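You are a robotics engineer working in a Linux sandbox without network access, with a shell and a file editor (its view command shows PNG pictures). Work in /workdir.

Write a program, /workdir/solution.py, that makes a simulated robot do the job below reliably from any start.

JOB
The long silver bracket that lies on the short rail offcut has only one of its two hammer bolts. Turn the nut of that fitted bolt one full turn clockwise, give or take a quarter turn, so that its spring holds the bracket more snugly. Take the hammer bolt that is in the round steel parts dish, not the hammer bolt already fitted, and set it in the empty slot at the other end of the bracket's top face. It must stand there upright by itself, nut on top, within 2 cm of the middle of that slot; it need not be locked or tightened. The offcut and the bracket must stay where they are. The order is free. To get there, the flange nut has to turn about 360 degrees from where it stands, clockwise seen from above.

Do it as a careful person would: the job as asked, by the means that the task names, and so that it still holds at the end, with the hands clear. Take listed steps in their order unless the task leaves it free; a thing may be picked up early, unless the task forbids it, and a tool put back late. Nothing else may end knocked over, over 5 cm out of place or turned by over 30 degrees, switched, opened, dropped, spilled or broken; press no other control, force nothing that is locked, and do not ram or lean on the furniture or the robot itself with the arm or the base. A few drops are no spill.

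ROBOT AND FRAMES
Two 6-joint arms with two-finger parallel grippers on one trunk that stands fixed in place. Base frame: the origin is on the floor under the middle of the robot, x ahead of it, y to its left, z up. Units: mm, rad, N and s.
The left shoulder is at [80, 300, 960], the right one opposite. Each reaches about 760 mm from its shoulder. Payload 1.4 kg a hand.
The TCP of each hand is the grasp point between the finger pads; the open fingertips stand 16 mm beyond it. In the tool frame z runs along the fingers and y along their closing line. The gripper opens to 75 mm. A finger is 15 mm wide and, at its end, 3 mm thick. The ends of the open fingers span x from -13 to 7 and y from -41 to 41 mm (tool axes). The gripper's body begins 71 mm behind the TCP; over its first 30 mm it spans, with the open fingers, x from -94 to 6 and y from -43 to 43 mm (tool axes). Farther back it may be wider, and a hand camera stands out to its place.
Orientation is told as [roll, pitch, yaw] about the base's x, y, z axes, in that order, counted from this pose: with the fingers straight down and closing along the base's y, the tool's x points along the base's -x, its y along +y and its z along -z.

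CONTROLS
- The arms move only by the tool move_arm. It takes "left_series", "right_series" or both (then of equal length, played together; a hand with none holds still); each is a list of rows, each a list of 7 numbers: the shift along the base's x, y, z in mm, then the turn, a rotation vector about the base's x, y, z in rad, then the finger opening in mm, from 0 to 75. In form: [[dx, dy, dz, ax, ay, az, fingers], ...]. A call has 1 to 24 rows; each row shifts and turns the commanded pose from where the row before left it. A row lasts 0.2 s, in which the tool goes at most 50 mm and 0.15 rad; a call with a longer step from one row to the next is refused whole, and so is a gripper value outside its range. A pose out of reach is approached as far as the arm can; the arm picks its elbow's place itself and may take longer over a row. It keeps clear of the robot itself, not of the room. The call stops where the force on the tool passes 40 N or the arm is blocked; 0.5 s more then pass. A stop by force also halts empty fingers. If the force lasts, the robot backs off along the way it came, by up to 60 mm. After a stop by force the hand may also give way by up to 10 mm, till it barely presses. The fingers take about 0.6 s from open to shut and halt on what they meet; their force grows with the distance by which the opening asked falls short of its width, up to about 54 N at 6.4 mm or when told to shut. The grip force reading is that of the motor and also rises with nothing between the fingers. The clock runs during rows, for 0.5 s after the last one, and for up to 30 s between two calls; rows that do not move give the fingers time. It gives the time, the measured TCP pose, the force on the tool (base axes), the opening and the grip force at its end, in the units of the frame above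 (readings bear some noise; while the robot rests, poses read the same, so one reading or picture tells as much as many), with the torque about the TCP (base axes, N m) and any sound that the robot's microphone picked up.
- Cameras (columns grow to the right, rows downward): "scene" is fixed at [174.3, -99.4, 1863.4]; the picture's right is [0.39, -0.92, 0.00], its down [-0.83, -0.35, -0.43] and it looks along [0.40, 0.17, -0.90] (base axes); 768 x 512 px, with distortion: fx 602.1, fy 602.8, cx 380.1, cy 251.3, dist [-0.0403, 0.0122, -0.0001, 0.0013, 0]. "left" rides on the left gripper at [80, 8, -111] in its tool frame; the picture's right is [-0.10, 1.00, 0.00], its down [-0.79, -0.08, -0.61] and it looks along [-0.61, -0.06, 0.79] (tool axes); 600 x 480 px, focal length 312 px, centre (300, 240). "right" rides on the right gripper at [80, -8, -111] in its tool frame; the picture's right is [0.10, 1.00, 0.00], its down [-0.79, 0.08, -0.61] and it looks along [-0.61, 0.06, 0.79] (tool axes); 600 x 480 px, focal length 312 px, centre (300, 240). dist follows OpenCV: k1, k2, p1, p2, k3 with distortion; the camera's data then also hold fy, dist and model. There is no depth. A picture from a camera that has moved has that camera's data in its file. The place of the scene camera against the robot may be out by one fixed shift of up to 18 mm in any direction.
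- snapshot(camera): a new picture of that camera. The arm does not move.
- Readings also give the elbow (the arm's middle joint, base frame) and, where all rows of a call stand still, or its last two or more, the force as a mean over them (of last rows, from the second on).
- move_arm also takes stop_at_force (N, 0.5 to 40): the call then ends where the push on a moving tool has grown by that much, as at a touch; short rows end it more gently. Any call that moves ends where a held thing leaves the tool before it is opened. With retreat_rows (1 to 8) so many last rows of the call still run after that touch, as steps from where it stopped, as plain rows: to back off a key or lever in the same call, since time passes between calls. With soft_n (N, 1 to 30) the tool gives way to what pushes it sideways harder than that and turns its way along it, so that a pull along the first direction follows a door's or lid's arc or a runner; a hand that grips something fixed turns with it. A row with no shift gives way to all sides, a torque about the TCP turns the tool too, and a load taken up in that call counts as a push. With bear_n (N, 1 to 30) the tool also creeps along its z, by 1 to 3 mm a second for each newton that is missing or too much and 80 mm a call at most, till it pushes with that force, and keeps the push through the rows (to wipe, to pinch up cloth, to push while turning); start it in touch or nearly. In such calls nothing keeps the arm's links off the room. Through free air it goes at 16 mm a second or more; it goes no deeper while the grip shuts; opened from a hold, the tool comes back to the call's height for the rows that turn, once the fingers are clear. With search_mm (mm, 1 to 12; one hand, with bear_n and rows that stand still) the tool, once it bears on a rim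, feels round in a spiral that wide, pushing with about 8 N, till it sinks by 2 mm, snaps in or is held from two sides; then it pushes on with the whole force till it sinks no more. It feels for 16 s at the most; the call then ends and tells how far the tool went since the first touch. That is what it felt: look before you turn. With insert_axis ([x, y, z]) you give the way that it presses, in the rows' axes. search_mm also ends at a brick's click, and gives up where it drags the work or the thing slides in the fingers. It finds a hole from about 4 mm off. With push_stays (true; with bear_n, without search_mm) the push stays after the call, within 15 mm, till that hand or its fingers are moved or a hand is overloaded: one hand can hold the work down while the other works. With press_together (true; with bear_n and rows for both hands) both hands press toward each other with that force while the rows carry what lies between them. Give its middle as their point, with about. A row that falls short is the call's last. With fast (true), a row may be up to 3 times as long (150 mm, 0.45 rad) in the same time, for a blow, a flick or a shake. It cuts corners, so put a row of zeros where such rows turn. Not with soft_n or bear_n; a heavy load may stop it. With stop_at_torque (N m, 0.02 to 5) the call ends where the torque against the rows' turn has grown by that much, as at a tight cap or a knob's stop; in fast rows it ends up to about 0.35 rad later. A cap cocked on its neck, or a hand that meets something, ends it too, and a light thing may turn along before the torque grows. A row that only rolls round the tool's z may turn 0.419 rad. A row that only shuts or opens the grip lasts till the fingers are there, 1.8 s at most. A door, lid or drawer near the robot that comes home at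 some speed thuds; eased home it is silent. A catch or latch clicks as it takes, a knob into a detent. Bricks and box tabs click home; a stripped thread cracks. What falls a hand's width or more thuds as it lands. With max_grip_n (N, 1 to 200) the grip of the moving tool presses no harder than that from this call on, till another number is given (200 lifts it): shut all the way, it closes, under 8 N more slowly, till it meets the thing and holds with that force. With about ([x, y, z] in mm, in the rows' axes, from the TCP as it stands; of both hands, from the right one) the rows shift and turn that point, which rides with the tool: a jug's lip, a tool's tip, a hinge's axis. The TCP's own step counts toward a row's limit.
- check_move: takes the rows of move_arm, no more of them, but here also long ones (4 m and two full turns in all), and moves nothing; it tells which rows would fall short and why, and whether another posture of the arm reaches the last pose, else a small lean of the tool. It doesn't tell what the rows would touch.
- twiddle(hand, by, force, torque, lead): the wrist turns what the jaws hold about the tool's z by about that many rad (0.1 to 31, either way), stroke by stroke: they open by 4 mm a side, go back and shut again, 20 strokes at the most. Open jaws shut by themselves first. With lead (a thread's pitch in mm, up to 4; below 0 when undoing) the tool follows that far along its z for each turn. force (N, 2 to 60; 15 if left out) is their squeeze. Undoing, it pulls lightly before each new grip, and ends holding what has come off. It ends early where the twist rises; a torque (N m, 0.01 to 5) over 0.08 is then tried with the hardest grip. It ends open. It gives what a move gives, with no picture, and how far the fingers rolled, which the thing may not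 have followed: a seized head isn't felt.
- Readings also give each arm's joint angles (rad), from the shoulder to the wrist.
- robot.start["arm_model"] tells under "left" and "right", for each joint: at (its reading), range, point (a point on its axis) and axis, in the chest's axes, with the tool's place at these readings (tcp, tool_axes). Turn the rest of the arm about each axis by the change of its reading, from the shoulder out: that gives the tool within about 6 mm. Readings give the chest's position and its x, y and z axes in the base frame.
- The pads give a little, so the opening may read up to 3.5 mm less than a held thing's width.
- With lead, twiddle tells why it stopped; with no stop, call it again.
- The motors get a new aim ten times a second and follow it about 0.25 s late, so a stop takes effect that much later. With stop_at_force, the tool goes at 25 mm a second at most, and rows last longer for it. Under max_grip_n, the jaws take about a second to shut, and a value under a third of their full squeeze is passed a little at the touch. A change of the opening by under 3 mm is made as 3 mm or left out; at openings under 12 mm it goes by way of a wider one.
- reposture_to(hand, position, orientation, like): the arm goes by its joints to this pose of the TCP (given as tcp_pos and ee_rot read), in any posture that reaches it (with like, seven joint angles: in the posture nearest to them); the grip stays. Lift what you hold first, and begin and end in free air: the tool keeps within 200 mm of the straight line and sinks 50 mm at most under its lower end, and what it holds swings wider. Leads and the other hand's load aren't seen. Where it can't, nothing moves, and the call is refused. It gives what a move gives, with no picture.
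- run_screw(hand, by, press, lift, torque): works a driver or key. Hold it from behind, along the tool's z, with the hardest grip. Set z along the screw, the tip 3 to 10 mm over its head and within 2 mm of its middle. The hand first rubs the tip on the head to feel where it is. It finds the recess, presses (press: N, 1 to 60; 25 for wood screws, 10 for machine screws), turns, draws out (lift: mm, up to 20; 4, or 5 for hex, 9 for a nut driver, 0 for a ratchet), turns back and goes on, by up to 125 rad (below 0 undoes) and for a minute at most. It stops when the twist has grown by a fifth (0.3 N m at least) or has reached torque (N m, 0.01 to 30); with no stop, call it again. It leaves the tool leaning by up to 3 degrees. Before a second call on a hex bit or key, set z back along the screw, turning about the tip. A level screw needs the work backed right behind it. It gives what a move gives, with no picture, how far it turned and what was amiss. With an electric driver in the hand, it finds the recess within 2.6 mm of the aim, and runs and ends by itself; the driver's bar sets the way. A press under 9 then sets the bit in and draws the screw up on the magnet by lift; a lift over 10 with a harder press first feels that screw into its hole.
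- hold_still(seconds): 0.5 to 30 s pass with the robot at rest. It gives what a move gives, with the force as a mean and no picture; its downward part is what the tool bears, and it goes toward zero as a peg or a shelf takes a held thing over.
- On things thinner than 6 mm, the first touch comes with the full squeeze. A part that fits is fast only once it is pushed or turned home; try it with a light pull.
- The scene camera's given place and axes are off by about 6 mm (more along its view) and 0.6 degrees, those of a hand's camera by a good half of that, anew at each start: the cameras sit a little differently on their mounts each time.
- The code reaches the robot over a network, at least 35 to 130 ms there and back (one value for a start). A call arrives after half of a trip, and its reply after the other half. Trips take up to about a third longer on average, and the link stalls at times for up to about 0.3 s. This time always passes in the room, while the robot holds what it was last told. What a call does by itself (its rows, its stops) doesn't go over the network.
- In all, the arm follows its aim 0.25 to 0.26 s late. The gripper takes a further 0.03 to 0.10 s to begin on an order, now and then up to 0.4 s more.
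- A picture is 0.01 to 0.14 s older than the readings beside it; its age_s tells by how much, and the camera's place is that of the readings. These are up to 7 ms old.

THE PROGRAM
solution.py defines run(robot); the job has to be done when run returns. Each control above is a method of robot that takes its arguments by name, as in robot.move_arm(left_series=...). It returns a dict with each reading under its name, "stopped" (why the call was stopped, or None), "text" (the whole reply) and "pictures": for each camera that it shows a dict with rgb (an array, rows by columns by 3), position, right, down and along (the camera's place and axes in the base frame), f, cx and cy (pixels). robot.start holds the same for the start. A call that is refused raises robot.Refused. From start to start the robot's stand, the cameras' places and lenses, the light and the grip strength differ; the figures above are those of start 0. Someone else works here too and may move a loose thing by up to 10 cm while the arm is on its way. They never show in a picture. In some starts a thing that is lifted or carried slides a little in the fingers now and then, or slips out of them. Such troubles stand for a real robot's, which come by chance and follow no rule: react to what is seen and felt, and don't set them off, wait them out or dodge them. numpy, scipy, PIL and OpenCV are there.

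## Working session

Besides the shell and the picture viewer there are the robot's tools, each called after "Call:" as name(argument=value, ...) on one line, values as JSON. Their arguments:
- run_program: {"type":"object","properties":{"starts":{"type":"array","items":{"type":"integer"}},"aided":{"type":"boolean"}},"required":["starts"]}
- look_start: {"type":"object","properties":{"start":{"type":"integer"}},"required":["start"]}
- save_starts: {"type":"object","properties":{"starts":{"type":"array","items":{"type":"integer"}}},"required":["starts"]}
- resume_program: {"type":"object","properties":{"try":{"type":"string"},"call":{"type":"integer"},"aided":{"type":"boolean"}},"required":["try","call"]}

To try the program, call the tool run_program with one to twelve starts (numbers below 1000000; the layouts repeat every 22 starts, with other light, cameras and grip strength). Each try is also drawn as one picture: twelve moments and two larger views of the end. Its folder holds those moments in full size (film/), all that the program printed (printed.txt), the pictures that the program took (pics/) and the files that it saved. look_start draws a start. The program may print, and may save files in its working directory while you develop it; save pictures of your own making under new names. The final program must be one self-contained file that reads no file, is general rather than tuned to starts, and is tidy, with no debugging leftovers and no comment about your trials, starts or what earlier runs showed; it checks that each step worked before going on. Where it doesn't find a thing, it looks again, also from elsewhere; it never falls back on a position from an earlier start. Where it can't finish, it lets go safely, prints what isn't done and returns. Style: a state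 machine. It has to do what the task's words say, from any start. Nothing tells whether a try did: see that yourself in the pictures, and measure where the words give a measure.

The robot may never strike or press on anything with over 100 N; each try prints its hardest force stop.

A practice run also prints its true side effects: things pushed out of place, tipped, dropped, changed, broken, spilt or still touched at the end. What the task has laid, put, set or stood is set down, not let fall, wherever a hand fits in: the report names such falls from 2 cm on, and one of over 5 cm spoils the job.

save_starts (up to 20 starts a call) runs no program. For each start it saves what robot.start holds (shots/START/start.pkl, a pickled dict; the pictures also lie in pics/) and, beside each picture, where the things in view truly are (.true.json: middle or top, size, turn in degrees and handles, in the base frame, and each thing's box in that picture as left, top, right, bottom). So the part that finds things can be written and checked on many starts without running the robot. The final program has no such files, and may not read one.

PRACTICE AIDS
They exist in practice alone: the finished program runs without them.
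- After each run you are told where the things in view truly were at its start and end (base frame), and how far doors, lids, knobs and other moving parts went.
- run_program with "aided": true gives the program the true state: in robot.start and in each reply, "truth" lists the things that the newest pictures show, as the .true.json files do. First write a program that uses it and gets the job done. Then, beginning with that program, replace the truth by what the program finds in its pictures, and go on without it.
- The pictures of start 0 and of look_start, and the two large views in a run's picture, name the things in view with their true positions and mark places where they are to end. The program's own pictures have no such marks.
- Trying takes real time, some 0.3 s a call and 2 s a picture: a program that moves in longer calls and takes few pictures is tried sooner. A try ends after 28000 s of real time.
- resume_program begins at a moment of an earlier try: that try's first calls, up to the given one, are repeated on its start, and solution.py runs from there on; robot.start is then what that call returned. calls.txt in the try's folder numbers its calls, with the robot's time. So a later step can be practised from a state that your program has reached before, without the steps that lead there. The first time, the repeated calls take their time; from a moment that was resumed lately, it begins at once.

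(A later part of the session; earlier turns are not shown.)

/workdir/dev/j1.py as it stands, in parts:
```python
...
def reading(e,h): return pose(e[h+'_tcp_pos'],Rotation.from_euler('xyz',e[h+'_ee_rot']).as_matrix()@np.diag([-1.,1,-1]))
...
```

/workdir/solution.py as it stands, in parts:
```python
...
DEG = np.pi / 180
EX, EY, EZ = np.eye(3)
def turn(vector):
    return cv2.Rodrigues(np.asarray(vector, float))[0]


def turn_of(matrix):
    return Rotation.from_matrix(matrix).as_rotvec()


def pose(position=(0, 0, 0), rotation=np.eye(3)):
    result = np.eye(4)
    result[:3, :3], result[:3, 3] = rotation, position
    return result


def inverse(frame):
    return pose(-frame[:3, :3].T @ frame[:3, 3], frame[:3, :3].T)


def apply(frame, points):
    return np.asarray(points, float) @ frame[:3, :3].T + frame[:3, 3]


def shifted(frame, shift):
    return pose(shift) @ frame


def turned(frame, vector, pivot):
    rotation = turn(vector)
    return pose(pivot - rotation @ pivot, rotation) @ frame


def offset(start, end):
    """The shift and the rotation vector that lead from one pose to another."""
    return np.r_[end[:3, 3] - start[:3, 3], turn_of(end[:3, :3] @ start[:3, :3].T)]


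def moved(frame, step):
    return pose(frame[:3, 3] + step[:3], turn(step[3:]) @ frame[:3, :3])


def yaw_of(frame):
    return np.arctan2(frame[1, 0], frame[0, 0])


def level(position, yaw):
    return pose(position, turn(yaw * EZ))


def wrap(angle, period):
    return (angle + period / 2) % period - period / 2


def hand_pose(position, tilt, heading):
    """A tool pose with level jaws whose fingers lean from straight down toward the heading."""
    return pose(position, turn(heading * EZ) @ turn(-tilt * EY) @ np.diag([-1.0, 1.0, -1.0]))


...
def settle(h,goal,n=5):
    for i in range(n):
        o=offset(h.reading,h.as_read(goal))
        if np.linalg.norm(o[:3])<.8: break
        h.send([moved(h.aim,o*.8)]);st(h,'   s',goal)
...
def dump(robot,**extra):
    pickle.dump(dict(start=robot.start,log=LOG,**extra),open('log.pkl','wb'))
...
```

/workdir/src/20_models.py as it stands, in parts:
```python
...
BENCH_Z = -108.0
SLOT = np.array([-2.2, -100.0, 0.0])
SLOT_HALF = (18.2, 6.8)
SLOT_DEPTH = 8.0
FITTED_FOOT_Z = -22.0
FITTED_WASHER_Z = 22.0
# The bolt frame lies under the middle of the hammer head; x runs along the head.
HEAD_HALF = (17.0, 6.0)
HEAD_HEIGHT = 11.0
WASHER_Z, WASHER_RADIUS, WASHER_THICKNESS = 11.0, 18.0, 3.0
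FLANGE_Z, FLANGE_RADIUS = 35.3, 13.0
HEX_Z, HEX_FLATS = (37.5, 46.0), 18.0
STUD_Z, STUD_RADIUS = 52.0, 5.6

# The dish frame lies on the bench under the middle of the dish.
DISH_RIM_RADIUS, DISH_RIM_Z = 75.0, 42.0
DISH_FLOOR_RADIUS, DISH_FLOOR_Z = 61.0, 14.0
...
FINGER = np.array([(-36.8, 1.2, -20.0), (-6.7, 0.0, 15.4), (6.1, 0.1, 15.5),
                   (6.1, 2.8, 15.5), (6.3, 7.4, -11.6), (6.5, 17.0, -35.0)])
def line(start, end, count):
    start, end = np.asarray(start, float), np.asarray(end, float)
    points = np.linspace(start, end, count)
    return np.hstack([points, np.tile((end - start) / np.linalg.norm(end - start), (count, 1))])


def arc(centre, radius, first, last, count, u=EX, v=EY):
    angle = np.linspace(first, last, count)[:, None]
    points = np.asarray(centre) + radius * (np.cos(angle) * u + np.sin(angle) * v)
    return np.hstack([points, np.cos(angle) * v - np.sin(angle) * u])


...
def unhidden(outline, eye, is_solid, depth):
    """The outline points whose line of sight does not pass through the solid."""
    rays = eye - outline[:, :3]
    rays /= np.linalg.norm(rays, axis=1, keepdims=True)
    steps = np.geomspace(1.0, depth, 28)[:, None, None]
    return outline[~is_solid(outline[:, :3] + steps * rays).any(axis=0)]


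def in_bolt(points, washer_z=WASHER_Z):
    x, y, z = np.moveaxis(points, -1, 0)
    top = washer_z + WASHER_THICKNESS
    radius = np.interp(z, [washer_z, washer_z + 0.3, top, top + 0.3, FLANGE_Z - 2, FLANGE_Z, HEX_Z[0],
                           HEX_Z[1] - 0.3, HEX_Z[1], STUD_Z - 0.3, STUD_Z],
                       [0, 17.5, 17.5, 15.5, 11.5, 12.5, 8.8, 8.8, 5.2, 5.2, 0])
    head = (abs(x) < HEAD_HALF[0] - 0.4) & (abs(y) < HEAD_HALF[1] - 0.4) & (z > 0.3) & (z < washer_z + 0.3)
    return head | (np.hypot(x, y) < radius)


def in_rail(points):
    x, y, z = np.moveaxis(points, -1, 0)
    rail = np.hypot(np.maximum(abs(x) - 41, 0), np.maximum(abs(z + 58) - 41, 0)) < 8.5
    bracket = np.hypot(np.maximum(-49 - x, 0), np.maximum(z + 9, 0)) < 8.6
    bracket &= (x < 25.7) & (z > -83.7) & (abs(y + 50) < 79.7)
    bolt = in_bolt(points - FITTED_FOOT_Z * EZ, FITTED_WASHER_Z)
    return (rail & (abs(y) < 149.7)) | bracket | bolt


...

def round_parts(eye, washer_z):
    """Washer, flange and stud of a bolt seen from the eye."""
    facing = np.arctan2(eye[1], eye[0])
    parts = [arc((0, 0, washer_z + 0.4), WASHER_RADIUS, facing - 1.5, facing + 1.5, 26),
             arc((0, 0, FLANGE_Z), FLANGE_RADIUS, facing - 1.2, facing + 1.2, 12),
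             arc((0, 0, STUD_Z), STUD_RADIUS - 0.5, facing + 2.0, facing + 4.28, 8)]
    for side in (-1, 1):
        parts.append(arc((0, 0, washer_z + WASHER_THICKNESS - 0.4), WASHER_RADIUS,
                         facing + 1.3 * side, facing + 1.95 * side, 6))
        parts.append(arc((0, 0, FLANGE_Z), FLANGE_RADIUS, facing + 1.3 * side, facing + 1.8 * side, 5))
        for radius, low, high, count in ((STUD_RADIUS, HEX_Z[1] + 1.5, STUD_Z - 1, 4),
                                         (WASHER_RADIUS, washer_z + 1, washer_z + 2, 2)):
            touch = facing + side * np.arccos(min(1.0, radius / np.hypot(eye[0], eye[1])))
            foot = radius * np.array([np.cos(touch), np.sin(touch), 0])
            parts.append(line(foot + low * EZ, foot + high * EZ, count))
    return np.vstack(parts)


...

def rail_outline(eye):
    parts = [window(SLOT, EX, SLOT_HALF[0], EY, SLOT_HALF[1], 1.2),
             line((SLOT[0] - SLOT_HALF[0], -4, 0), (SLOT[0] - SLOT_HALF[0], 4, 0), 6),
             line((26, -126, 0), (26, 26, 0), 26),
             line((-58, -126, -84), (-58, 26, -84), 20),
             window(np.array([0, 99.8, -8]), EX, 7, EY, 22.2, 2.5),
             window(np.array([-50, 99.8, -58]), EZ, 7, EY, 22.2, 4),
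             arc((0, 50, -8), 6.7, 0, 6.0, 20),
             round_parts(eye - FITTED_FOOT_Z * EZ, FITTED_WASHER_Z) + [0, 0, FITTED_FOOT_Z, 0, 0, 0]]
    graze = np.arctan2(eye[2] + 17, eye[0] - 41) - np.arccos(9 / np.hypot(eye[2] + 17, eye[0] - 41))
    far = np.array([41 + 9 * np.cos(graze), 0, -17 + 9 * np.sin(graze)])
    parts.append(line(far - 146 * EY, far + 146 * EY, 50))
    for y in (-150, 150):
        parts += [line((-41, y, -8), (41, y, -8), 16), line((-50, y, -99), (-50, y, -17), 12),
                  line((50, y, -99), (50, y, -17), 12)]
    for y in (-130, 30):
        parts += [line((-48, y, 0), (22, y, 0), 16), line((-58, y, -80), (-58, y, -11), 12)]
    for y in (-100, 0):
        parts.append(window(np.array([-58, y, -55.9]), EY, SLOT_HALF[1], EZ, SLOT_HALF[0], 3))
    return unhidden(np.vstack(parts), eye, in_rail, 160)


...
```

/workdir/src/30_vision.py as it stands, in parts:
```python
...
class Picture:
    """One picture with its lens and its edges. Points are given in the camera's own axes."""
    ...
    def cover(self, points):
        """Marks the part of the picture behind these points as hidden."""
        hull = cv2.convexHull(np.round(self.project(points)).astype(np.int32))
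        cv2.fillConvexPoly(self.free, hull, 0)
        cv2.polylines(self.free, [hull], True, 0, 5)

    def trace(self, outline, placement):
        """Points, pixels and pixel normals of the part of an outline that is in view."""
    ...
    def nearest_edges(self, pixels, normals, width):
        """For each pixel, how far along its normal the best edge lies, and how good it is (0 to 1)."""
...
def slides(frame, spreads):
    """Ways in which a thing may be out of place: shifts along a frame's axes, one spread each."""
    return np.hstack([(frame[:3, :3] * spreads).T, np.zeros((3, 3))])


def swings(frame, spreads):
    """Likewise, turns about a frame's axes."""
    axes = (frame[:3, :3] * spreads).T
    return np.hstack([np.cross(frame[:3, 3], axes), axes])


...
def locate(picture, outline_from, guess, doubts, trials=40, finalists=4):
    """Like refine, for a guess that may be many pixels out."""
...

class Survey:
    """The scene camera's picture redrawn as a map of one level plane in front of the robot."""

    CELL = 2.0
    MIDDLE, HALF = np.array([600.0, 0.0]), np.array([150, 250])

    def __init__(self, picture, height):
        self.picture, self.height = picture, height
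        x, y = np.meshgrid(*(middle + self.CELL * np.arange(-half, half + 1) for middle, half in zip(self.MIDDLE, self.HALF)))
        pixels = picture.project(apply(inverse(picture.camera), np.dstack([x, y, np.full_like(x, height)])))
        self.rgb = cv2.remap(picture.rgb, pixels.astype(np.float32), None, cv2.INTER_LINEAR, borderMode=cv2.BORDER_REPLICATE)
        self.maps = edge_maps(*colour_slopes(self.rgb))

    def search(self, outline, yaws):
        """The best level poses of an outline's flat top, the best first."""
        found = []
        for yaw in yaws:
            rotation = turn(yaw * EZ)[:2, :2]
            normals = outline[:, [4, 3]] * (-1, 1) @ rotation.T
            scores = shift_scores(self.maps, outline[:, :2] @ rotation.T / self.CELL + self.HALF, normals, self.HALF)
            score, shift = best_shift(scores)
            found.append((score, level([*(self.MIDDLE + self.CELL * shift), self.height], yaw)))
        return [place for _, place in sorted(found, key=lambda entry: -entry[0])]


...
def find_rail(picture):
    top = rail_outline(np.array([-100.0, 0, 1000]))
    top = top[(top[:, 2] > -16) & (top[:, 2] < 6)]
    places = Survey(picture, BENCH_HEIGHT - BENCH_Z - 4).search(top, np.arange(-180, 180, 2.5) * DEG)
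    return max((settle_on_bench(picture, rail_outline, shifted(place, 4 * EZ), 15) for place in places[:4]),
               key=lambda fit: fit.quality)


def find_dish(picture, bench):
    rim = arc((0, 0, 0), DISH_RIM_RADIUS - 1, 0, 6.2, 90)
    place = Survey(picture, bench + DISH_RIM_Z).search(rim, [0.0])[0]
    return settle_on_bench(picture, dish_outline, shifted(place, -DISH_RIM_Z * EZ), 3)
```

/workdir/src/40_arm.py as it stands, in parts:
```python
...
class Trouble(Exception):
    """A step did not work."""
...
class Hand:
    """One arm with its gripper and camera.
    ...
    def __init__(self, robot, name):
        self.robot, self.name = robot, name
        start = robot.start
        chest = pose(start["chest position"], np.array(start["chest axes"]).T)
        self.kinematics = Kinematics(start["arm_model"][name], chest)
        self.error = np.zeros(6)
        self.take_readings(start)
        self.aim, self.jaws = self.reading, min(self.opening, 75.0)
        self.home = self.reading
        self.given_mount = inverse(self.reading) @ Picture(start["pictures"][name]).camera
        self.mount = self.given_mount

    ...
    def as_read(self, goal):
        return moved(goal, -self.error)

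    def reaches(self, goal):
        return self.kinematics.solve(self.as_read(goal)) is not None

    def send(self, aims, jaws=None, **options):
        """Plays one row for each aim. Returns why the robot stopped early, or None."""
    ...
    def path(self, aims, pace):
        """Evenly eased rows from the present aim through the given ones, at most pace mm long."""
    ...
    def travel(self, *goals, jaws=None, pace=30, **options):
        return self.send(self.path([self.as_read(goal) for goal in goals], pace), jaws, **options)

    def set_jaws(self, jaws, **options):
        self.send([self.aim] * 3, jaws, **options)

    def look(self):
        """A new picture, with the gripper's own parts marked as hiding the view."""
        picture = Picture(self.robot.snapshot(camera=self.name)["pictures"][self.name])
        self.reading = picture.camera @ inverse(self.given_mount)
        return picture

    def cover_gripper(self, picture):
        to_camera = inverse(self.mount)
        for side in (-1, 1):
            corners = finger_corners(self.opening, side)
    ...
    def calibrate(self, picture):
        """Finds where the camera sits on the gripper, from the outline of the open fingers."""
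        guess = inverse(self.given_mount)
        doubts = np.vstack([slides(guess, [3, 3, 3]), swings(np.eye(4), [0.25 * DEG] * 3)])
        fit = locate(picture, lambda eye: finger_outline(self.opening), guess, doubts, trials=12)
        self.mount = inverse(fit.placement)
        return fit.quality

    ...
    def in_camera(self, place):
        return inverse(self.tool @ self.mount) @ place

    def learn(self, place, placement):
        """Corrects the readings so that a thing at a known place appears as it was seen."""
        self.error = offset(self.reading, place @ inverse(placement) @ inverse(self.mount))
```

View /workdir/runs/008_start2/film.png

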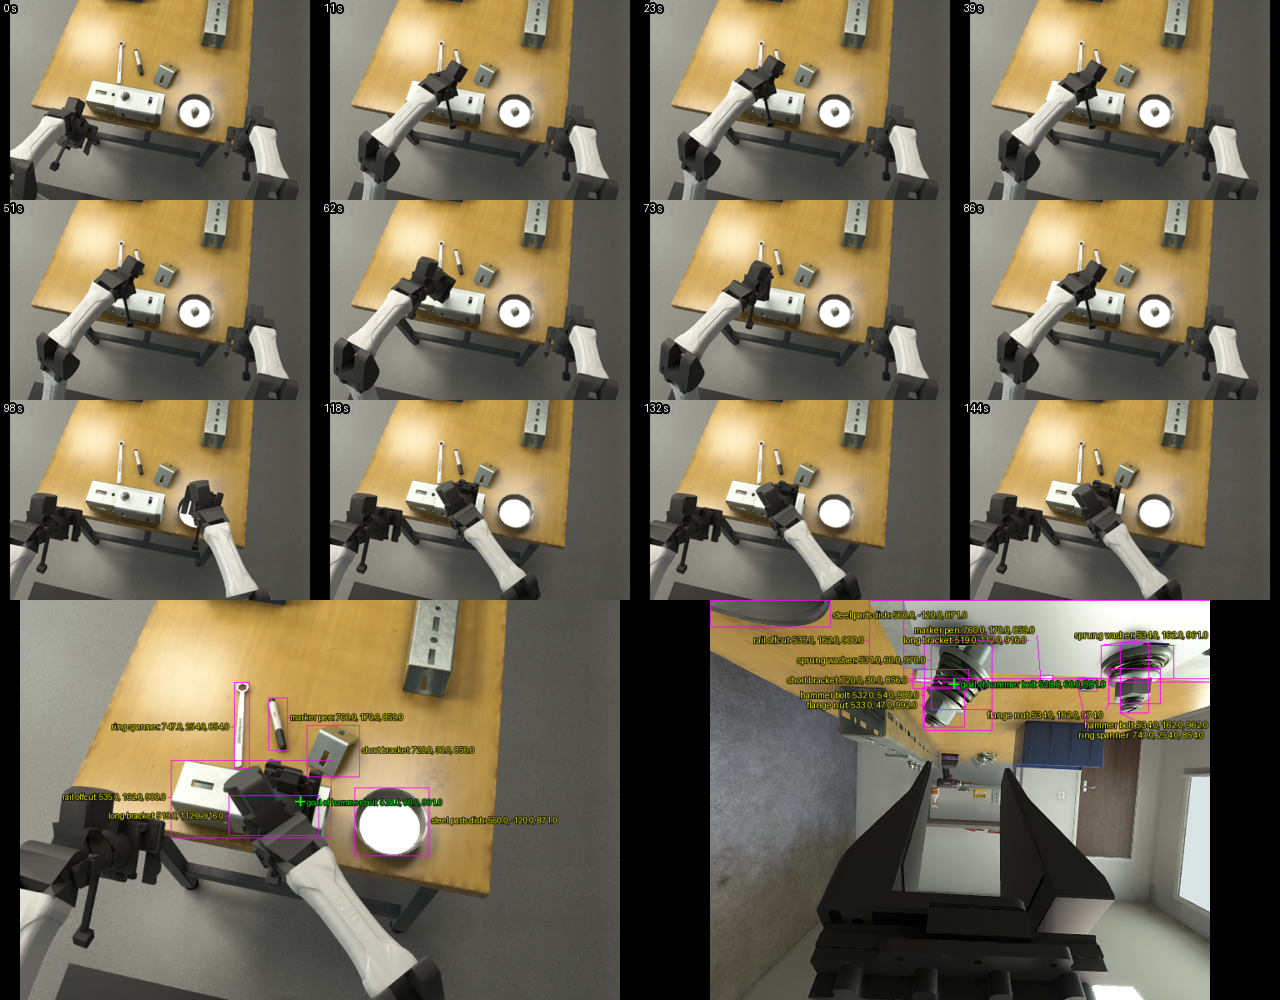

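```bash
cd /workdir; cp -r src src_v0; python3 - <<'E'
import re
s=open('src/20_models.py').read()
s=s.replace('''HEAD_HALF = (17.0, 6.0)
HEAD_HEIGHT = 11.0
WASHER_Z, WASHER_RADIUS, WASHER_THICKNESS = 11.0, 18.0, 3.0
FLANGE_Z, FLANGE_RADIUS = 35.3, 13.0
HEX_Z, HEX_FLATS = (37.5, 46.0), 18.0
STUD_Z, STUD_RADIUS = 52.0, 5.6
''','''HEAD_HALF = (17.0, 6.0)
HEAD_HEIGHT, HEAD_ROUNDING = 11.0, 6.0
WASHER_Z, WASHER_RADIUS, WASHER_THICKNESS = 11.0, 18.05, 2.8
FLANGE_Z, FLANGE_RADIUS = (34.4, 35.7), 12.85
HEX_Z, HEX_FLATS = (37.5, 45.5), 17.7
STUD_Z, STUD_RADIUS = 51.6, 5.3
NUT_PITCH = 1.75
''')
a=s.index('def in_bolt(');b=s.index('def in_rail(')
s=s[:a]+'''def in_bolt(points, washer_z=WASHER_Z):
    x, y, z = np.moveaxis(points, -1, 0)
    profile = [(washer_z, 0), (washer_z + 0.5, 16.8), (washer_z + 2.5, 16.8), (washer_z + 3.2, 15), (32, 11),
               (34.6, 12), (35.2, 12), (37.5, 8.5), (45, 8.5), (45.5, 4.8), (51.2, 4.8), (51.5, 0)]
    rounded_side = np.where(x < 0, y, -y)
    head = np.hypot(np.maximum(abs(x) - 11.5, 0), np.maximum(rounded_side - 0.5, 0)) < 5
    head &= (abs(y) < HEAD_HALF[1] - 0.4) & (z > 0.3) & (z < washer_z + 0.5)
    return head | (np.hypot(x, y) < np.interp(z, *zip(*profile)))


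'''+s[b:]
a=s.index('def round_parts(');b=s.index('def rail_outline(')
s=s[:a]+'''def grazing_angles(eye, centre, radius):
    """Where the lines of sight touch an upright cylinder."""
    x, y, _ = eye - centre
    return np.arctan2(y, x) + np.array([-1, 1]) * np.arccos(min(1.0, radius / np.hypot(x, y)))


def upright(centre, radius, angle, low, high, count):
    foot = centre + radius * np.array([np.cos(angle), np.sin(angle), 0])
    return line(foot + low * EZ, foot + high * EZ, count)


def disc(eye, radius, low, high, count):
    """The silhouette of a thin disc seen from above."""
    facing, axis = np.arctan2(eye[1], eye[0]), np.zeros(3)
    parts = [arc((0, 0, low + 0.2), radius - 0.2, facing - 1.35, facing + 1.35, count)]
    parts += [arc((0, 0, high - 0.2), radius - 0.2, facing + 1.5 * side, facing + 1.95 * side, 5) for side in (-1, 1)]
    parts += [upright(axis, radius, angle, (2 * low + high) / 3, (low + 2 * high) / 3, 2)
              for angle in grazing_angles(eye, axis, radius)]
    return np.vstack(parts)


def stud(eye):
    facing, axis = np.arctan2(eye[1], eye[0]), np.zeros(3)
    sides = [upright(axis, STUD_RADIUS, angle, HEX_Z[1] + 1.5, STUD_Z - 1, 4) for angle in grazing_angles(eye, axis, STUD_RADIUS)]
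    return np.vstack([arc((0, 0, STUD_Z), STUD_RADIUS - 0.5, facing + 2.0, facing + 4.28, 8), *sides])


def round_parts(eye, washer_z=WASHER_Z):
    return np.vstack([disc(eye, WASHER_RADIUS, washer_z, washer_z + WASHER_THICKNESS, 26),
                      disc(eye, FLANGE_RADIUS, *FLANGE_Z, 12), stud(eye)])


def hexagon(eye, phase):
    """The edges of the nut; at phase 0 two of its flats face along y."""
    edges = []
    for corner in phase + np.arange(6) * np.pi / 3:
        out, flat, other_flat = (turn((corner + angle) * EZ) @ EX for angle in (0, np.pi / 6, -np.pi / 6))
        foot = HEX_FLATS / np.sqrt(3) * out
        if max((eye - foot) @ flat, (eye - foot) @ other_flat) > 0:
            edges.append(line(foot + (HEX_Z[0] + 0.3) * EZ, foot + (HEX_Z[1] - 1.5) * EZ, 7))
        middle, half = HEX_FLATS / 2 * flat + (HEX_Z[1] - 0.3) * EZ, 3.3 * np.cross(EZ, flat)
        edges.append(line(middle - half, middle + half, 4))
    return np.vstack(edges)


def hammer_head(eye):
    """Two opposite corners of the head are sharp, the others are rounded."""
    long, wide = HEAD_HALF
    edges = []
    for side in (-1, 1):
        sharp, centre = side * np.array([long, wide, 0]), side * np.array([HEAD_ROUNDING - long, wide - HEAD_ROUNDING, 0])
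        first = side * np.pi / 2
        edges += [line(sharp - side * EX, (centre[0], sharp[1], 0), 14), line(sharp - side * EY, (sharp[0], -centre[1], 0), 5),
                  line(sharp + EZ, sharp + (HEAD_HEIGHT - 1) * EZ, 8), arc(centre, HEAD_ROUNDING, first + 0.15, first + 1.42, 6)]
        edges += [upright(centre, HEAD_ROUNDING, angle, 1, HEAD_HEIGHT - 1, 8)
                  for angle in grazing_angles(eye, centre, HEAD_ROUNDING) if (angle - first) % (2 * np.pi) < np.pi / 2]
    return np.vstack(edges)


def visible(*parts):
    """An outline function for these parts of a loose bolt."""
    return lambda eye: unhidden(np.vstack([part(eye) for part in parts]), eye, in_bolt, 50)


def nut_at(phase):
    return lambda eye: hexagon(eye, phase)


def bolt_hulls():
    """Two convex point sets that hold a bolt."""
    head = [(x * HEAD_HALF[0], y * HEAD_HALF[1], z) for x in (-1, 1) for y in (-1, 1) for z in (0, HEAD_HEIGHT)]
    rings = [arc((0, 0, z), radius, 0, 5.9, 16)[:, :3] for z, radius in ((WASHER_Z, WASHER_RADIUS), (STUD_Z, 9))]
    return np.array(head), np.vstack(rings)


'''+s[b:]
s=s.replace('''             round_parts(eye - FITTED_FOOT_Z * EZ, FITTED_WASHER_Z) + [0, 0, FITTED_FOOT_Z, 0, 0, 0]]''','''             disc(eye, WASHER_RADIUS, 0, WASHER_THICKNESS, 26),
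             stud(eye - FITTED_FOOT_Z * EZ) + [0, 0, FITTED_FOOT_Z, 0, 0, 0]]''')
open('src/20_models.py','w').write(s)

s=open('src/30_vision.py').read()
s=s.replace('''class Survey:''','''def best_turn(picture, outline_from, placement, angles):
    """The turn about a thing's upright axis at which an outline lies best on edges."""
    merits = []
    for angle in angles:
        candidate = placement @ level((0, 0, 0), angle)
        _, pixels, normals = picture.trace(outline_from(inverse(candidate)[:3, 3]), candidate)
        merits.append(picture.nearest_edges(pixels, normals, 0.8)[1].sum() / (len(pixels) + 8) if len(pixels) else 0.0)
    return angles[int(np.argmax(merits))]


class Survey:''')
open('src/30_vision.py','w').write(s)

s=open('src/40_arm.py').read()
s=s.replace('''    def set_jaws(''','''    def settle(self, goal, tolerance, point=(0, 0, 0), rounds=8):
        """Leads the aim past the joints' friction till a point of the tool lies where the goal has it."""
        for _ in range(rounds):
            miss = apply(goal, point) - apply(self.tool, point)
            if np.linalg.norm(miss / tolerance) < 1:
                return True
            self.send([moved(self.aim, 0.7 * offset(self.tool, goal))])
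        return False

    def set_jaws(''')
s=s.replace('''        self.reading = picture.camera @ inverse(self.given_mount)
        return picture
''','''        self.reading = picture.camera @ inverse(self.given_mount)
        if self.mount is self.given_mount:
            self.calibrate(picture)
        self.cover_gripper(picture)
        return picture
''')
s=s.replace('''        self.home = self.reading
''','''        self.home = self.reading
        self.rest = hand_pose(self.home[:3, 3] * (0, 1, 1) + (330, 0, 150), 30 * DEG, 0)
''')
open('src/40_arm.py','w').write(s)
E
cat > src/50_job.py <<'E'
# ---------------------------------------------------------------------------
# The job
# ---------------------------------------------------------------------------

FINGER_CORNER = FINGER[2] * (1, 0, 1)
GRIP_Z = 39.3
WIDE, NARROW = 75, 44
OPENING_ON_FLATS = (15.0, 17.9)
SIXTH = np.pi / 3
ENTRY_PITCH = 7 * DEG
NEAR_END = np.array([-HEAD_HALF[0], 0, 0])

Plan = namedtuple("Plan", "hand tilt heading cost")


def grip_pose(foot, tilt, heading, lift=0.0):
    """The pose in which the fingers' lowest corners take an upright bolt's nut just above its flange."""
    tool = hand_pose((0, 0, 0), tilt, heading)
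    corner = foot + (GRIP_Z + lift) * EZ + turn(heading * EZ) @ EX * (0.14 * tilt / DEG - 6.2)
    return shifted(tool, corner - apply(tool, FINGER_CORNER))


def view_pose(spot, heading, back, up, tilt):
    return hand_pose(spot - back * turn(heading * EZ) @ EX + up * EZ, tilt, heading)


class Job:
    def __init__(self, robot):
        self.robot = robot
        self.hands = [Hand(robot, "left"), Hand(robot, "right")]
        self.hand = None
        self.rail = self.dish = self.bolt = self.held = self.plan = None
        self.anchored = False
        self.nut_turned, self.nut_phase, self.spare_phase = 0.0, 0.0, 0.0

    # --- Looking

    def see_rail(self, picture, shift=2.5, angle=1.0 * DEG, trials=8):
        hand = self.hand
        fit = locate(picture, rail_outline, hand.in_camera(self.rail), hand.doubts(shift, angle), trials)
        note("rail", fit.quality, fit.points)
        if fit.quality < 0.3 or fit.points < 60:
            raise Trouble("the rail is not where it was")
        hand.learn(self.rail, fit.placement)
        note("  err", hand.error[:3], hand.error[3:] / DEG)

    def fitted_foot(self):
        """Where the foot of a loose bolt would be whose nut stood where the fitted nut does."""
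        return apply(self.rail, (0, 0, FITTED_FOOT_Z - NUT_PITCH * self.nut_turned / (2 * np.pi)))

    def see_fitted_nut(self):
        picture = self.hand.look()
        self.see_rail(picture)
        placement = self.hand.in_camera(level(self.fitted_foot(), 0))
        self.nut_phase = best_turn(picture, visible(nut_at(0)), placement, np.arange(0, 60, 2) * DEG)
        note("phase", self.nut_phase / DEG)

    def see_dish(self, picture):
        hand = self.hand
        guess = hand.in_camera(self.dish)
        doubts = np.vstack([slides(guess, [15, 15, 6]), hand.doubts(0, 2 * DEG)[3:5]])
        fit = locate(picture, dish_outline, guess, doubts, trials=20)
        seen = hand.tool @ hand.mount @ fit.placement
        hand.error[3:] += np.cross(seen[:3, 2], EZ)
        self.dish = level((hand.tool @ hand.mount @ fit.placement)[:3, 3], 0)
        note("dish", fit.quality, fit.points, self.dish[:3, 3], hand.error[3:] / DEG)

    def see_standing_bolt(self, picture, spread):
        hand = self.hand
        guess = hand.in_camera(self.bolt)
        doubts = np.vstack([slides(guess, [spread, spread, 2]), swings(guess, [0.7 * DEG, 0.7 * DEG, 0])])
        fit = locate(picture, visible(round_parts), guess, doubts, trials=12, finalists=6)
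        self.bolt = hand.tool @ hand.mount @ fit.placement
        note("bolt", fit.quality, fit.points, self.bolt[:3, 3])
        if fit.quality < 0.25:
            raise Trouble("the spare bolt is not where it was")
        return fit.placement

    def see_bolt_turns(self, picture, placement):
        yaw = best_turn(picture, visible(hammer_head), placement, np.arange(-90, 90, 3) * DEG)
        phase = best_turn(picture, visible(nut_at(0)), placement, np.arange(0, 60, 2) * DEG)
        self.bolt = level(self.bolt[:3, 3], yaw_of(self.bolt) + yaw)
        self.spare_phase = wrap(phase - yaw, SIXTH)
        note("turns", yaw_of(self.bolt) / DEG, self.spare_phase / DEG)

    def see_held_bolt(self, picture, loose):
        hand = self.hand
        to_camera = inverse(hand.mount)
        guess = to_camera @ self.held
        at_nut = to_camera @ pose(apply(self.held, GRIP_Z * EZ))
        doubts = np.vstack([slides(at_nut, np.array([1.0, 0.3, 1.0]) * loose), swings(at_nut, np.array([0.7, 1.5, 0.7]) * DEG * loose),
                            swings(guess, [0, 0, 1.0 * DEG * loose])])
        over_bracket = inverse(self.rail) @ hand.tool @ self.held
        whole = visible(round_parts, nut_at(self.spare_phase), hammer_head)

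        def unburied(eye):
            outline = whole(eye)
            x, y, z = apply(over_bracket, outline[:, :3]).T
            return outline[(z > 0) | (np.hypot(x - SLOT[0], y - SLOT[1]) > 40)]

        fit = locate(picture, unburied, guess, doubts, trials=16, finalists=5)
        note("held", fit.quality, fit.points, apply(hand.mount @ fit.placement, GRIP_Z * EZ), turn_of((hand.mount @ fit.placement)[:3, :3] @ self.held[:3, :3].T) / DEG)
        if fit.quality < 0.25:
            raise Trouble("the bolt is not seen in the fingers")
        self.held = hand.mount @ fit.placement
        for hull in bolt_hulls():
            picture.cover(apply(fit.placement, hull))

    def see_bolt_at_slot(self, shift=2.5):
        """Where the near end of the held bolt's head lies, in the axes of the slot."""
        picture = self.hand.look()
        self.see_held_bolt(picture, 1)
        self.see_rail(picture, shift)
        bolt = inverse(self.slot_for(self.hand.tool)) @ self.hand.tool @ self.held
        note("AT SLOT", apply(bolt, NEAR_END), apply(bolt, -NEAR_END), turn_of(bolt[:3, :3]) / DEG, "F", self.hand.force, truth_bolt())
        return bolt

    # --- Planning

    def slot_for(self, tool):
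        """The empty slot's frame, with x pointing away from this hand."""
        return self.rail @ level(SLOT, 0 if tool[:3, 2] @ self.rail[:3, 0] > 0 else np.pi)

    def is_clear(self, hand, tool, margin=25):
        """Whether the hand's camera stays off the bench, the rail and the dish."""
        camera = apply(tool, hand.mount[:3, 3])
        x, y, z = apply(inverse(self.rail), camera)
        to_rail = np.linalg.norm(np.maximum([abs(x + 4) - 54, abs(y) - 150, z], 0))
        to_bolt = np.linalg.norm(np.maximum([np.hypot(x, y) - WASHER_RADIUS, z - 30], 0))
        u, v, w = apply(inverse(self.dish), camera)
        to_dish = np.linalg.norm(np.maximum([np.hypot(u, v) - DISH_RIM_RADIUS, w - DISH_RIM_Z], 0))
        return min(to_rail, to_bolt, to_dish, z - BENCH_Z) > margin

    def can_hold(self, hand, *tools):
        return all(self.is_clear(hand, tool) and hand.reaches(tool) for tool in tools)

    def entry_pose(self, slot, held, x, z, pitch=ENTRY_PITCH):
        """The tool's pose that puts the head's near end, dipped by the pitch, at this place of the slot."""
        return slot @ pose((x, 0, z), turn(-pitch * EY)) @ pose(-NEAR_END) @ inverse(held)

    def held_facing_away(self, held):
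        return held if held[2, 0] > 0 else held @ level((0, 0, 0), np.pi)

    def plan_pick(self, hands):
        plans = []
        foot = self.bolt[:3, 3]
        for hand in hands:
            for heading in wrap(yaw_of(self.bolt) + self.spare_phase, SIXTH) + np.arange(-1, 2) * SIXTH:
                for tilt in np.arange(40, 66, 3) * DEG:
                    grip = grip_pose(foot, tilt, heading)
                    held = self.held_facing_away(inverse(grip) @ self.bolt)
                    slot = self.slot_for(grip)
                    entry = self.entry_pose(slot, held, -HEAD_HALF[0] + 5, -SLOT_DEPTH)
                    if self.can_hold(hand, grip, entry, shifted(grip, 110 * EZ), shifted(entry, 40 * EZ)):
                        plans.append(Plan(hand, tilt, heading, tilt + 0.3 * abs(heading)))
                        note("plan", hand.name, tilt / DEG, heading / DEG)
                        break
        if not plans:
            raise Trouble("no hand reaches both the spare bolt and the slot")
        return min(plans, key=lambda plan: plan.cost)

    def plan_stroke(self, sweep):
        for tilt in np.arange(38, 60, 5) * DEG:
            for heading in sorted(wrap(self.nut_phase, SIXTH) + np.arange(-1, 3) * SIXTH, key=lambda start: abs(start - sweep / 2)):
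                if self.can_hold(self.hand, *(grip_pose(self.fitted_foot(), tilt, angle) for angle in (heading, heading - sweep))):
                    return tilt, heading
        raise Trouble("the fitted nut is out of reach")

    # --- Moving

    def take_hand(self, hand):
        """Sends the other hand to rest and brings this one up to where its moves begin."""
        if hand is not self.hand:
            self.rest_hand()
            self.hand = hand
            hand.travel(hand_pose(hand.home[:3, 3] * (0, 1, 0) + (hand.tool[0, 3], 0, hand.rest[2, 3]), 30 * DEG, 0), jaws=WIDE)

    def rest_hand(self):
        if self.hand:
            self.hand.travel(shifted(self.hand.tool, (-40, 0, 0) + max(20, self.rail[2, 3] + 110 - self.hand.tool[2, 3]) * EZ), self.hand.rest)
            self.hand.set_jaws(WIDE)
            self.hand = None

    def close_on_flats(self):
        self.hand.set_jaws(0)
        note("grip", self.hand.opening)
        return OPENING_ON_FLATS[0] < self.hand.opening < OPENING_ON_FLATS[1]

    # --- States. Each returns the next one.

    def survey(self):
        picture = Picture(self.robot.start["pictures"]["scene"])
        self.rail = find_rail(picture).placement
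        self.dish = find_dish(picture, self.rail[2, 3] + BENCH_Z).placement
        return self.find_nut

    def find_nut(self):
        self.take_hand(self.hands[0] if self.rail[1, 3] > 0 else self.hands[1])
        hand = self.hand
        hand.travel(view_pose(self.rail[:3, 3], 0, 70, 118, 35 * DEG))
        self.see_rail(hand.look(), 10, 3 * DEG, 40)
        self.rail, self.dish = (shifted(place, -hand.error[:3]) for place in (self.rail, self.dish))
        hand.error[:3] = 0
        note("anchor", self.rail[:3, 3], self.dish[:3, 3])
        hand.travel(grip_pose(self.fitted_foot(), 38 * DEG, 10 * DEG, 25), jaws=NARROW, pace=20)
        self.see_fitted_nut()
        return self.grip_nut

    def grip_nut(self):
        hand = self.hand
        sweep = min(SIXTH, 2 * np.pi - self.nut_turned)
        tilt, heading = self.plan_stroke(sweep)
        hand.travel(grip_pose(self.fitted_foot(), tilt, heading, 5), pace=12)
        for _ in range(3):
            self.see_fitted_nut()
            heading += wrap(self.nut_phase - heading, SIXTH)
            goal = grip_pose(self.fitted_foot(), tilt, heading)
            hand.settle(goal, (1.5, 1.2, 1.0), FINGER_CORNER)
            note("miss", offset(goal, hand.tool)[:3], offset(goal, hand.tool)[3:] / DEG)
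            if self.close_on_flats():
                self.plan = Plan(hand, tilt, heading, sweep)
                return self.turn_nut
            hand.set_jaws(NARROW)
        raise Trouble("the fingers do not get the nut by its flats")

    def turn_nut(self):
        hand, before = self.hand, self.hand.tool
        axis = self.fitted_foot()
        for _ in range(2):
            pivot = axis - hand.error[:3]
            start = hand.as_read(hand.tool)
            lag = offset(start, hand.aim)
            goals = [turned(hand.tool, -self.plan.cost / 2 * k / 6 * EZ, axis) for k in range(1, 7)]
            hand.send([moved(hand.aim, offset(hand.tool, goal)) for goal in goals])
            note("turn", hand.opening, hand.force, offset(before, hand.tool)[3:] / DEG)
        swept = -offset(before, hand.tool)[5]
        self.nut_turned += swept
        self.nut_phase -= swept
        hand.set_jaws(NARROW)
        note("turned", self.nut_turned / DEG, truth_nut())
        return self.grip_nut if self.nut_turned < 2 * np.pi - 25 * DEG else self.find_bolt

    def find_bolt(self):
        self.take_hand(self.hands[1] if self.dish[1, 3] < 0 else self.hands[0])
        hand = self.hand
        self.see_slot()
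        foot = self.dish[:3, 3] + DISH_FLOOR_Z * EZ
        hand.travel(view_pose(foot, 15 * DEG, 50, 150, 35 * DEG))
        picture = hand.look()
        self.see_dish(picture)
        self.bolt = shifted(self.dish, DISH_FLOOR_Z * EZ)
        self.see_standing_bolt(picture, 20)
        hand.travel(view_pose(self.bolt[:3, 3], 25 * DEG, 25, 90, 48 * DEG))
        picture = hand.look()
        self.see_bolt_turns(picture, self.see_standing_bolt(picture, 4))
        self.plan = self.plan_pick(self.hands)
        return self.grip_bolt

    def see_slot(self):
        hand = self.hand
        slot = apply(self.rail, SLOT)
        hand.travel(view_pose(slot, 15 * DEG if hand.name == "right" else -15 * DEG, 90, 100, 48 * DEG))
        self.see_rail(hand.look(), 6, 3 * DEG, 40)

    def grip_bolt(self):
        hand, tilt, heading, _ = self.plan
        if hand is not self.hand:
            self.take_hand(hand)
            self.see_slot()
            hand.travel(grip_pose(self.bolt[:3, 3], tilt, heading, 100))
        for lift, spread in ((45, 6), (18, 3)):
            hand.travel(grip_pose(self.bolt[:3, 3], tilt, heading, lift), jaws=54, pace=15)
            self.see_standing_bolt(hand.look(), spread)
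        hand.travel(grip_pose(self.bolt[:3, 3], tilt, heading, 3), pace=3)
        for _ in range(3):
            for _ in range(4):
                picture = hand.look()
                placement = self.see_standing_bolt(picture, 2)
                goal = grip_pose(self.bolt[:3, 3], tilt, heading)
                miss = apply(hand.tool, FINGER_CORNER) - apply(goal, FINGER_CORNER)
                note("miss", miss, offset(goal, hand.tool)[3:] / DEG, truth_bolt())
                if np.linalg.norm(miss / (2.0, 1.5, 1.2)) < 1:
                    break
                hand.settle(goal, (1.2, 0.9, 0.8), FINGER_CORNER)
            if self.close_on_flats():
                self.held = self.held_facing_away(inverse(hand.tool) @ self.bolt)
                self.held[1, 3] -= apply(self.held, GRIP_Z * EZ)[1]
                return self.carry
            hand.set_jaws(54)
        raise Trouble("the fingers do not get the spare bolt by its nut")

    def carry(self):
        hand = self.hand
        hand.travel(shifted(hand.tool, 55 * EZ), pace=8)
        self.see_held_bolt(hand.look(), 3)
        note("lifted", hand.opening, truth_bolt())
        entry = self.entry_pose(self.slot_for(hand.tool), self.held, -SLOT_HALF[0] + 4.5, 22)
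        hand.travel(shifted(hand.tool, (entry[2, 3] + 8 - hand.tool[2, 3]) * EZ), entry, pace=15)
        self.see_bolt_at_slot(5)
        return self.insert

    def insert(self):
        hand = self.hand
        slot = self.slot_for(hand.tool)
        x = -SLOT_HALF[0] + 4.5
        hand.travel(self.entry_pose(slot, self.held, x, 8), pace=3)
        for _ in range(5):
            near = apply(self.see_bolt_at_slot(), NEAR_END)
            if abs(near[1]) < 0.4 and abs(near[0] - x) < 1.5 and near[2] < 5:
                break
            hand.settle(self.entry_pose(slot, self.held, x, 2.5), (1.0, 0.3, 2.0), apply(self.held, NEAR_END))
        for _ in range(8):
            bolt = inverse(slot) @ hand.tool @ self.held
            near, far = apply(bolt, NEAR_END), apply(bolt, -NEAR_END)
            if near[2] < -SLOT_DEPTH + 1.3:
                return self.release
            sunk = hand.reading[2, 3] - hand.aim[2, 3]
            step = np.array([-2.5 if near[2] < -2 else 0.7 * (x - near[0]), -0.8 * near[1], -np.clip(18 - sunk, 0, 6)])
            hand.send(hand.path([shifted(hand.aim, slot[:3, :3] @ step)], 1.5))
            note("step", step, "lag", offset(hand.reading, hand.aim)[:3])
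            self.see_bolt_at_slot()
        raise Trouble("the head does not go into the slot")

    def release(self):
        hand = self.hand
        hand.send(hand.path([pose(hand.reading[:3, 3], hand.aim[:3, :3])], 3))
        self.see_bolt_at_slot()
        hand.set_jaws(50)
        note("released", truth_bolt())
        self.bolt = self.rail @ level(SLOT - SLOT_DEPTH * EZ, 0)
        hand.travel(shifted(hand.tool, 35 * EZ - 15 * hand.tool[:3, 2]), pace=6)
        picture = hand.look()
        self.see_rail(picture)
        self.see_standing_bolt(picture, 2)
        note("final", apply(inverse(self.rail), self.bolt[:3, 3]) - SLOT, truth_bolt())
        self.rest_hand()
        return None


def run(robot):
    job = Job(robot)
    state = job.survey
    try:
        while state:
            note("==", state.__name__)
            state = state()
    except Trouble as trouble:
        print("Not done:", trouble)
E
cat > dev/hooks.py <<'E'


import pickle, time
np.set_printoptions(suppress=True,linewidth=200,precision=2)
LOG=[];CUR={}
class Rec:
    def __init__(s,r): s._r=r;s.start=r.start;s.Refused=r.Refused;s.last=r.start;s.truth=r.start.get('truth');s.n=0
    def __getattr__(s,n):
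        f=getattr(s._r,n)
        def g(**kw):
            o=f(**kw);s.last=o;s.n+=1
            if 'truth' in o: s.truth=o['truth']
            e={k:v for k,v in o.items() if k!='pictures'}
            e['call']=n;e['kw']=kw;e['pics']=o.get('pictures',{});e['n']=s.n
            e['hands']={h.name:dict(aim=h.aim.copy(),error=h.error.copy(),mount=h.mount.copy(),given=h.given_mount.copy(),opening=h.opening) for h in CUR['job'].hands}
            e['job']={k:(v.copy() if isinstance(v,np.ndarray) else v) for k,v in vars(CUR['job']).items() if isinstance(v,(np.ndarray,float,int))}
            e['state']=CUR.get('state')
            if o.get('stopped'): note('STOPPED',o['stopped'])
            LOG.append(e);return o
        return g
_init=Job.__init__
def _i(s,*a,**k): _init(s,*a,**k);CUR['job']=s
Job.__init__=_i
OUT=[]
def note(*a):
    if a[0]=='==': CUR['state']=a[1]
    OUT.append(' '.join(['[%d]'%CUR['r'].n]+['%.2f'%x if isinstance(x,float) else str(x) for x in a]))
def tr(name):
    return [t for t in (CUR['r'].truth or []) if t['name']==name]
def truth_bolt():
    r=tr('rail offcut');return [(t['centre'],t['yaw'],t['tilt']) for t in tr('hammer bolt') if not(r and abs(t['centre'][1]-r[0]['centre'][1])<8 and abs(t['centre'][2]-962)<3)]
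def truth_nut(): return [t['now'] for t in tr('flange nut')]
_run=run
def run(robot):
    del LOG[:];del OUT[:]
    r=CUR['r']=Rec(robot)
    try: _run(r)
    finally:
        pickle.dump(dict(start=r.start,log=LOG),open('log.pkl','wb'));open('notes.txt','w').write('\n'.join(OUT)+'\n')
E
cat > build.sh <<'E'
cd /workdir; cat src/*.py dev/hooks.py > solution.py; python3 -m py_compile solution.py
E
sh build.sh; df -h /workdir | tail -1; du -sh runs/009_start2
```

```text
/dev/vda        252G  1.7G   80G   3% /
34M	runs/009_start2
```

Call:
run_program(starts=[2], aided=true)

```text
start 2: the program ran to its end; ended at 176 s after 159 calls; force stops 0; side effects: bolt nut is still touched; picture: runs/010_start2/film.png
truly, at the start (base frame, mm): flange nut middle [535.0, 162.0, 976.0], turned to 0.0 degrees (shut 0.0, open 1438.0); hammer bolt middle [560.0, -120.0, 890.0], turned 180.0 degrees; long bracket middle [519.0, 112.0, 916.0], turned 90.0 degrees; sprung washer middle [560.0, -120.0, 878.0], slid to -0.0 (shut 0.0, open 18.0); flange nut middle [560.0, -120.0, 904.0], turned to 0.0 degrees (shut 0.0, open 1438.0); steel parts dish middle [560.0, -120.0, 871.0], turned 180.0 degrees; rail offcut middle [535.0, 162.0, 900.0], turned 90.0 degrees; hammer bolt middle [535.0, 162.0, 962.0], turned -180.0 degrees; sprung washer middle [535.0, 162.0, 961.0], slid to 11.0 (shut 0.0, open 18.0); ring spanner middle [747.0, 254.0, 854.0], turned -168.0 degrees
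truly, at the end (base frame, mm): flange nut middle [534.0, 161.0, 974.0], turned to 361.4 degrees (shut 0.0, open 1438.0); hammer bolt middle [530.0, 61.0, 980.0], turned 178.0 degrees; long bracket middle [519.0, 112.0, 916.0], turned 90.0 degrees; flange nut middle [527.0, 61.0, 993.0], turned to 0.3 degrees (shut 0.0, open 1438.0); sprung washer middle [533.0, 62.0, 968.0], slid to -0.0 (shut 0.0, open 18.0); sprung washer middle [534.0, 161.0, 961.0], slid to 11.0 (shut 0.0, open 18.0); hammer bolt middle [534.0, 161.0, 962.0], turned -173.0 degrees; rail offcut middle [535.0, 162.0, 900.0], turned 90.0 degrees; steel parts dish middle [560.0, -120.0, 871.0], turned 180.0 degrees; short bracket middle [720.0, 30.0, 856.0], turned -110.0 degrees; marker pen middle [760.0, 170.0, 859.0], turned -155.0 degrees; ring spanner middle [747.0, 254.0, 854.0], turned -168.0 degrees
truly, parts that move: flange nut turns from 0 (shut) to 1438 (open) degrees: 0 at the start, 0 to 58 on the way, 58 at the end; sprung washer slides from 0 (shut) to 18 (open) mm: -0 at the start, -0 to 11 on the way, 11 at the end; flange nut turns from 0 (shut) to 1438 (open) degrees: 0 at the start, 0 to 0 on the way, 0 at the end; flange nut turns from 0 (shut) to 1438 (open) degrees: 57.6 at the start, 57.6 to 87.1 on the way, 87.1 at the end; flange nut turns from 0 (shut) to 1438 (open) degrees: 116.6 at the start, 116.6 to 238.9 on the way, 238.9 at the end; flange nut turns from 0 (shut) to 1438 (open) degrees: 239.5 at the start, 239.5 to 301.6 on the way, 301.6 at the end; flange nut turns from 0 (shut) to 1438 (open) degrees: 331.3 at the start, 331.3 to 361.4 on the way, 361.4 at the end; flange nut turns from 0 (shut) to 1438 (open) degrees: 0 at the start, 0 to 0 on the way, 0 at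 the end
Not done: the head does not go into the slot
```

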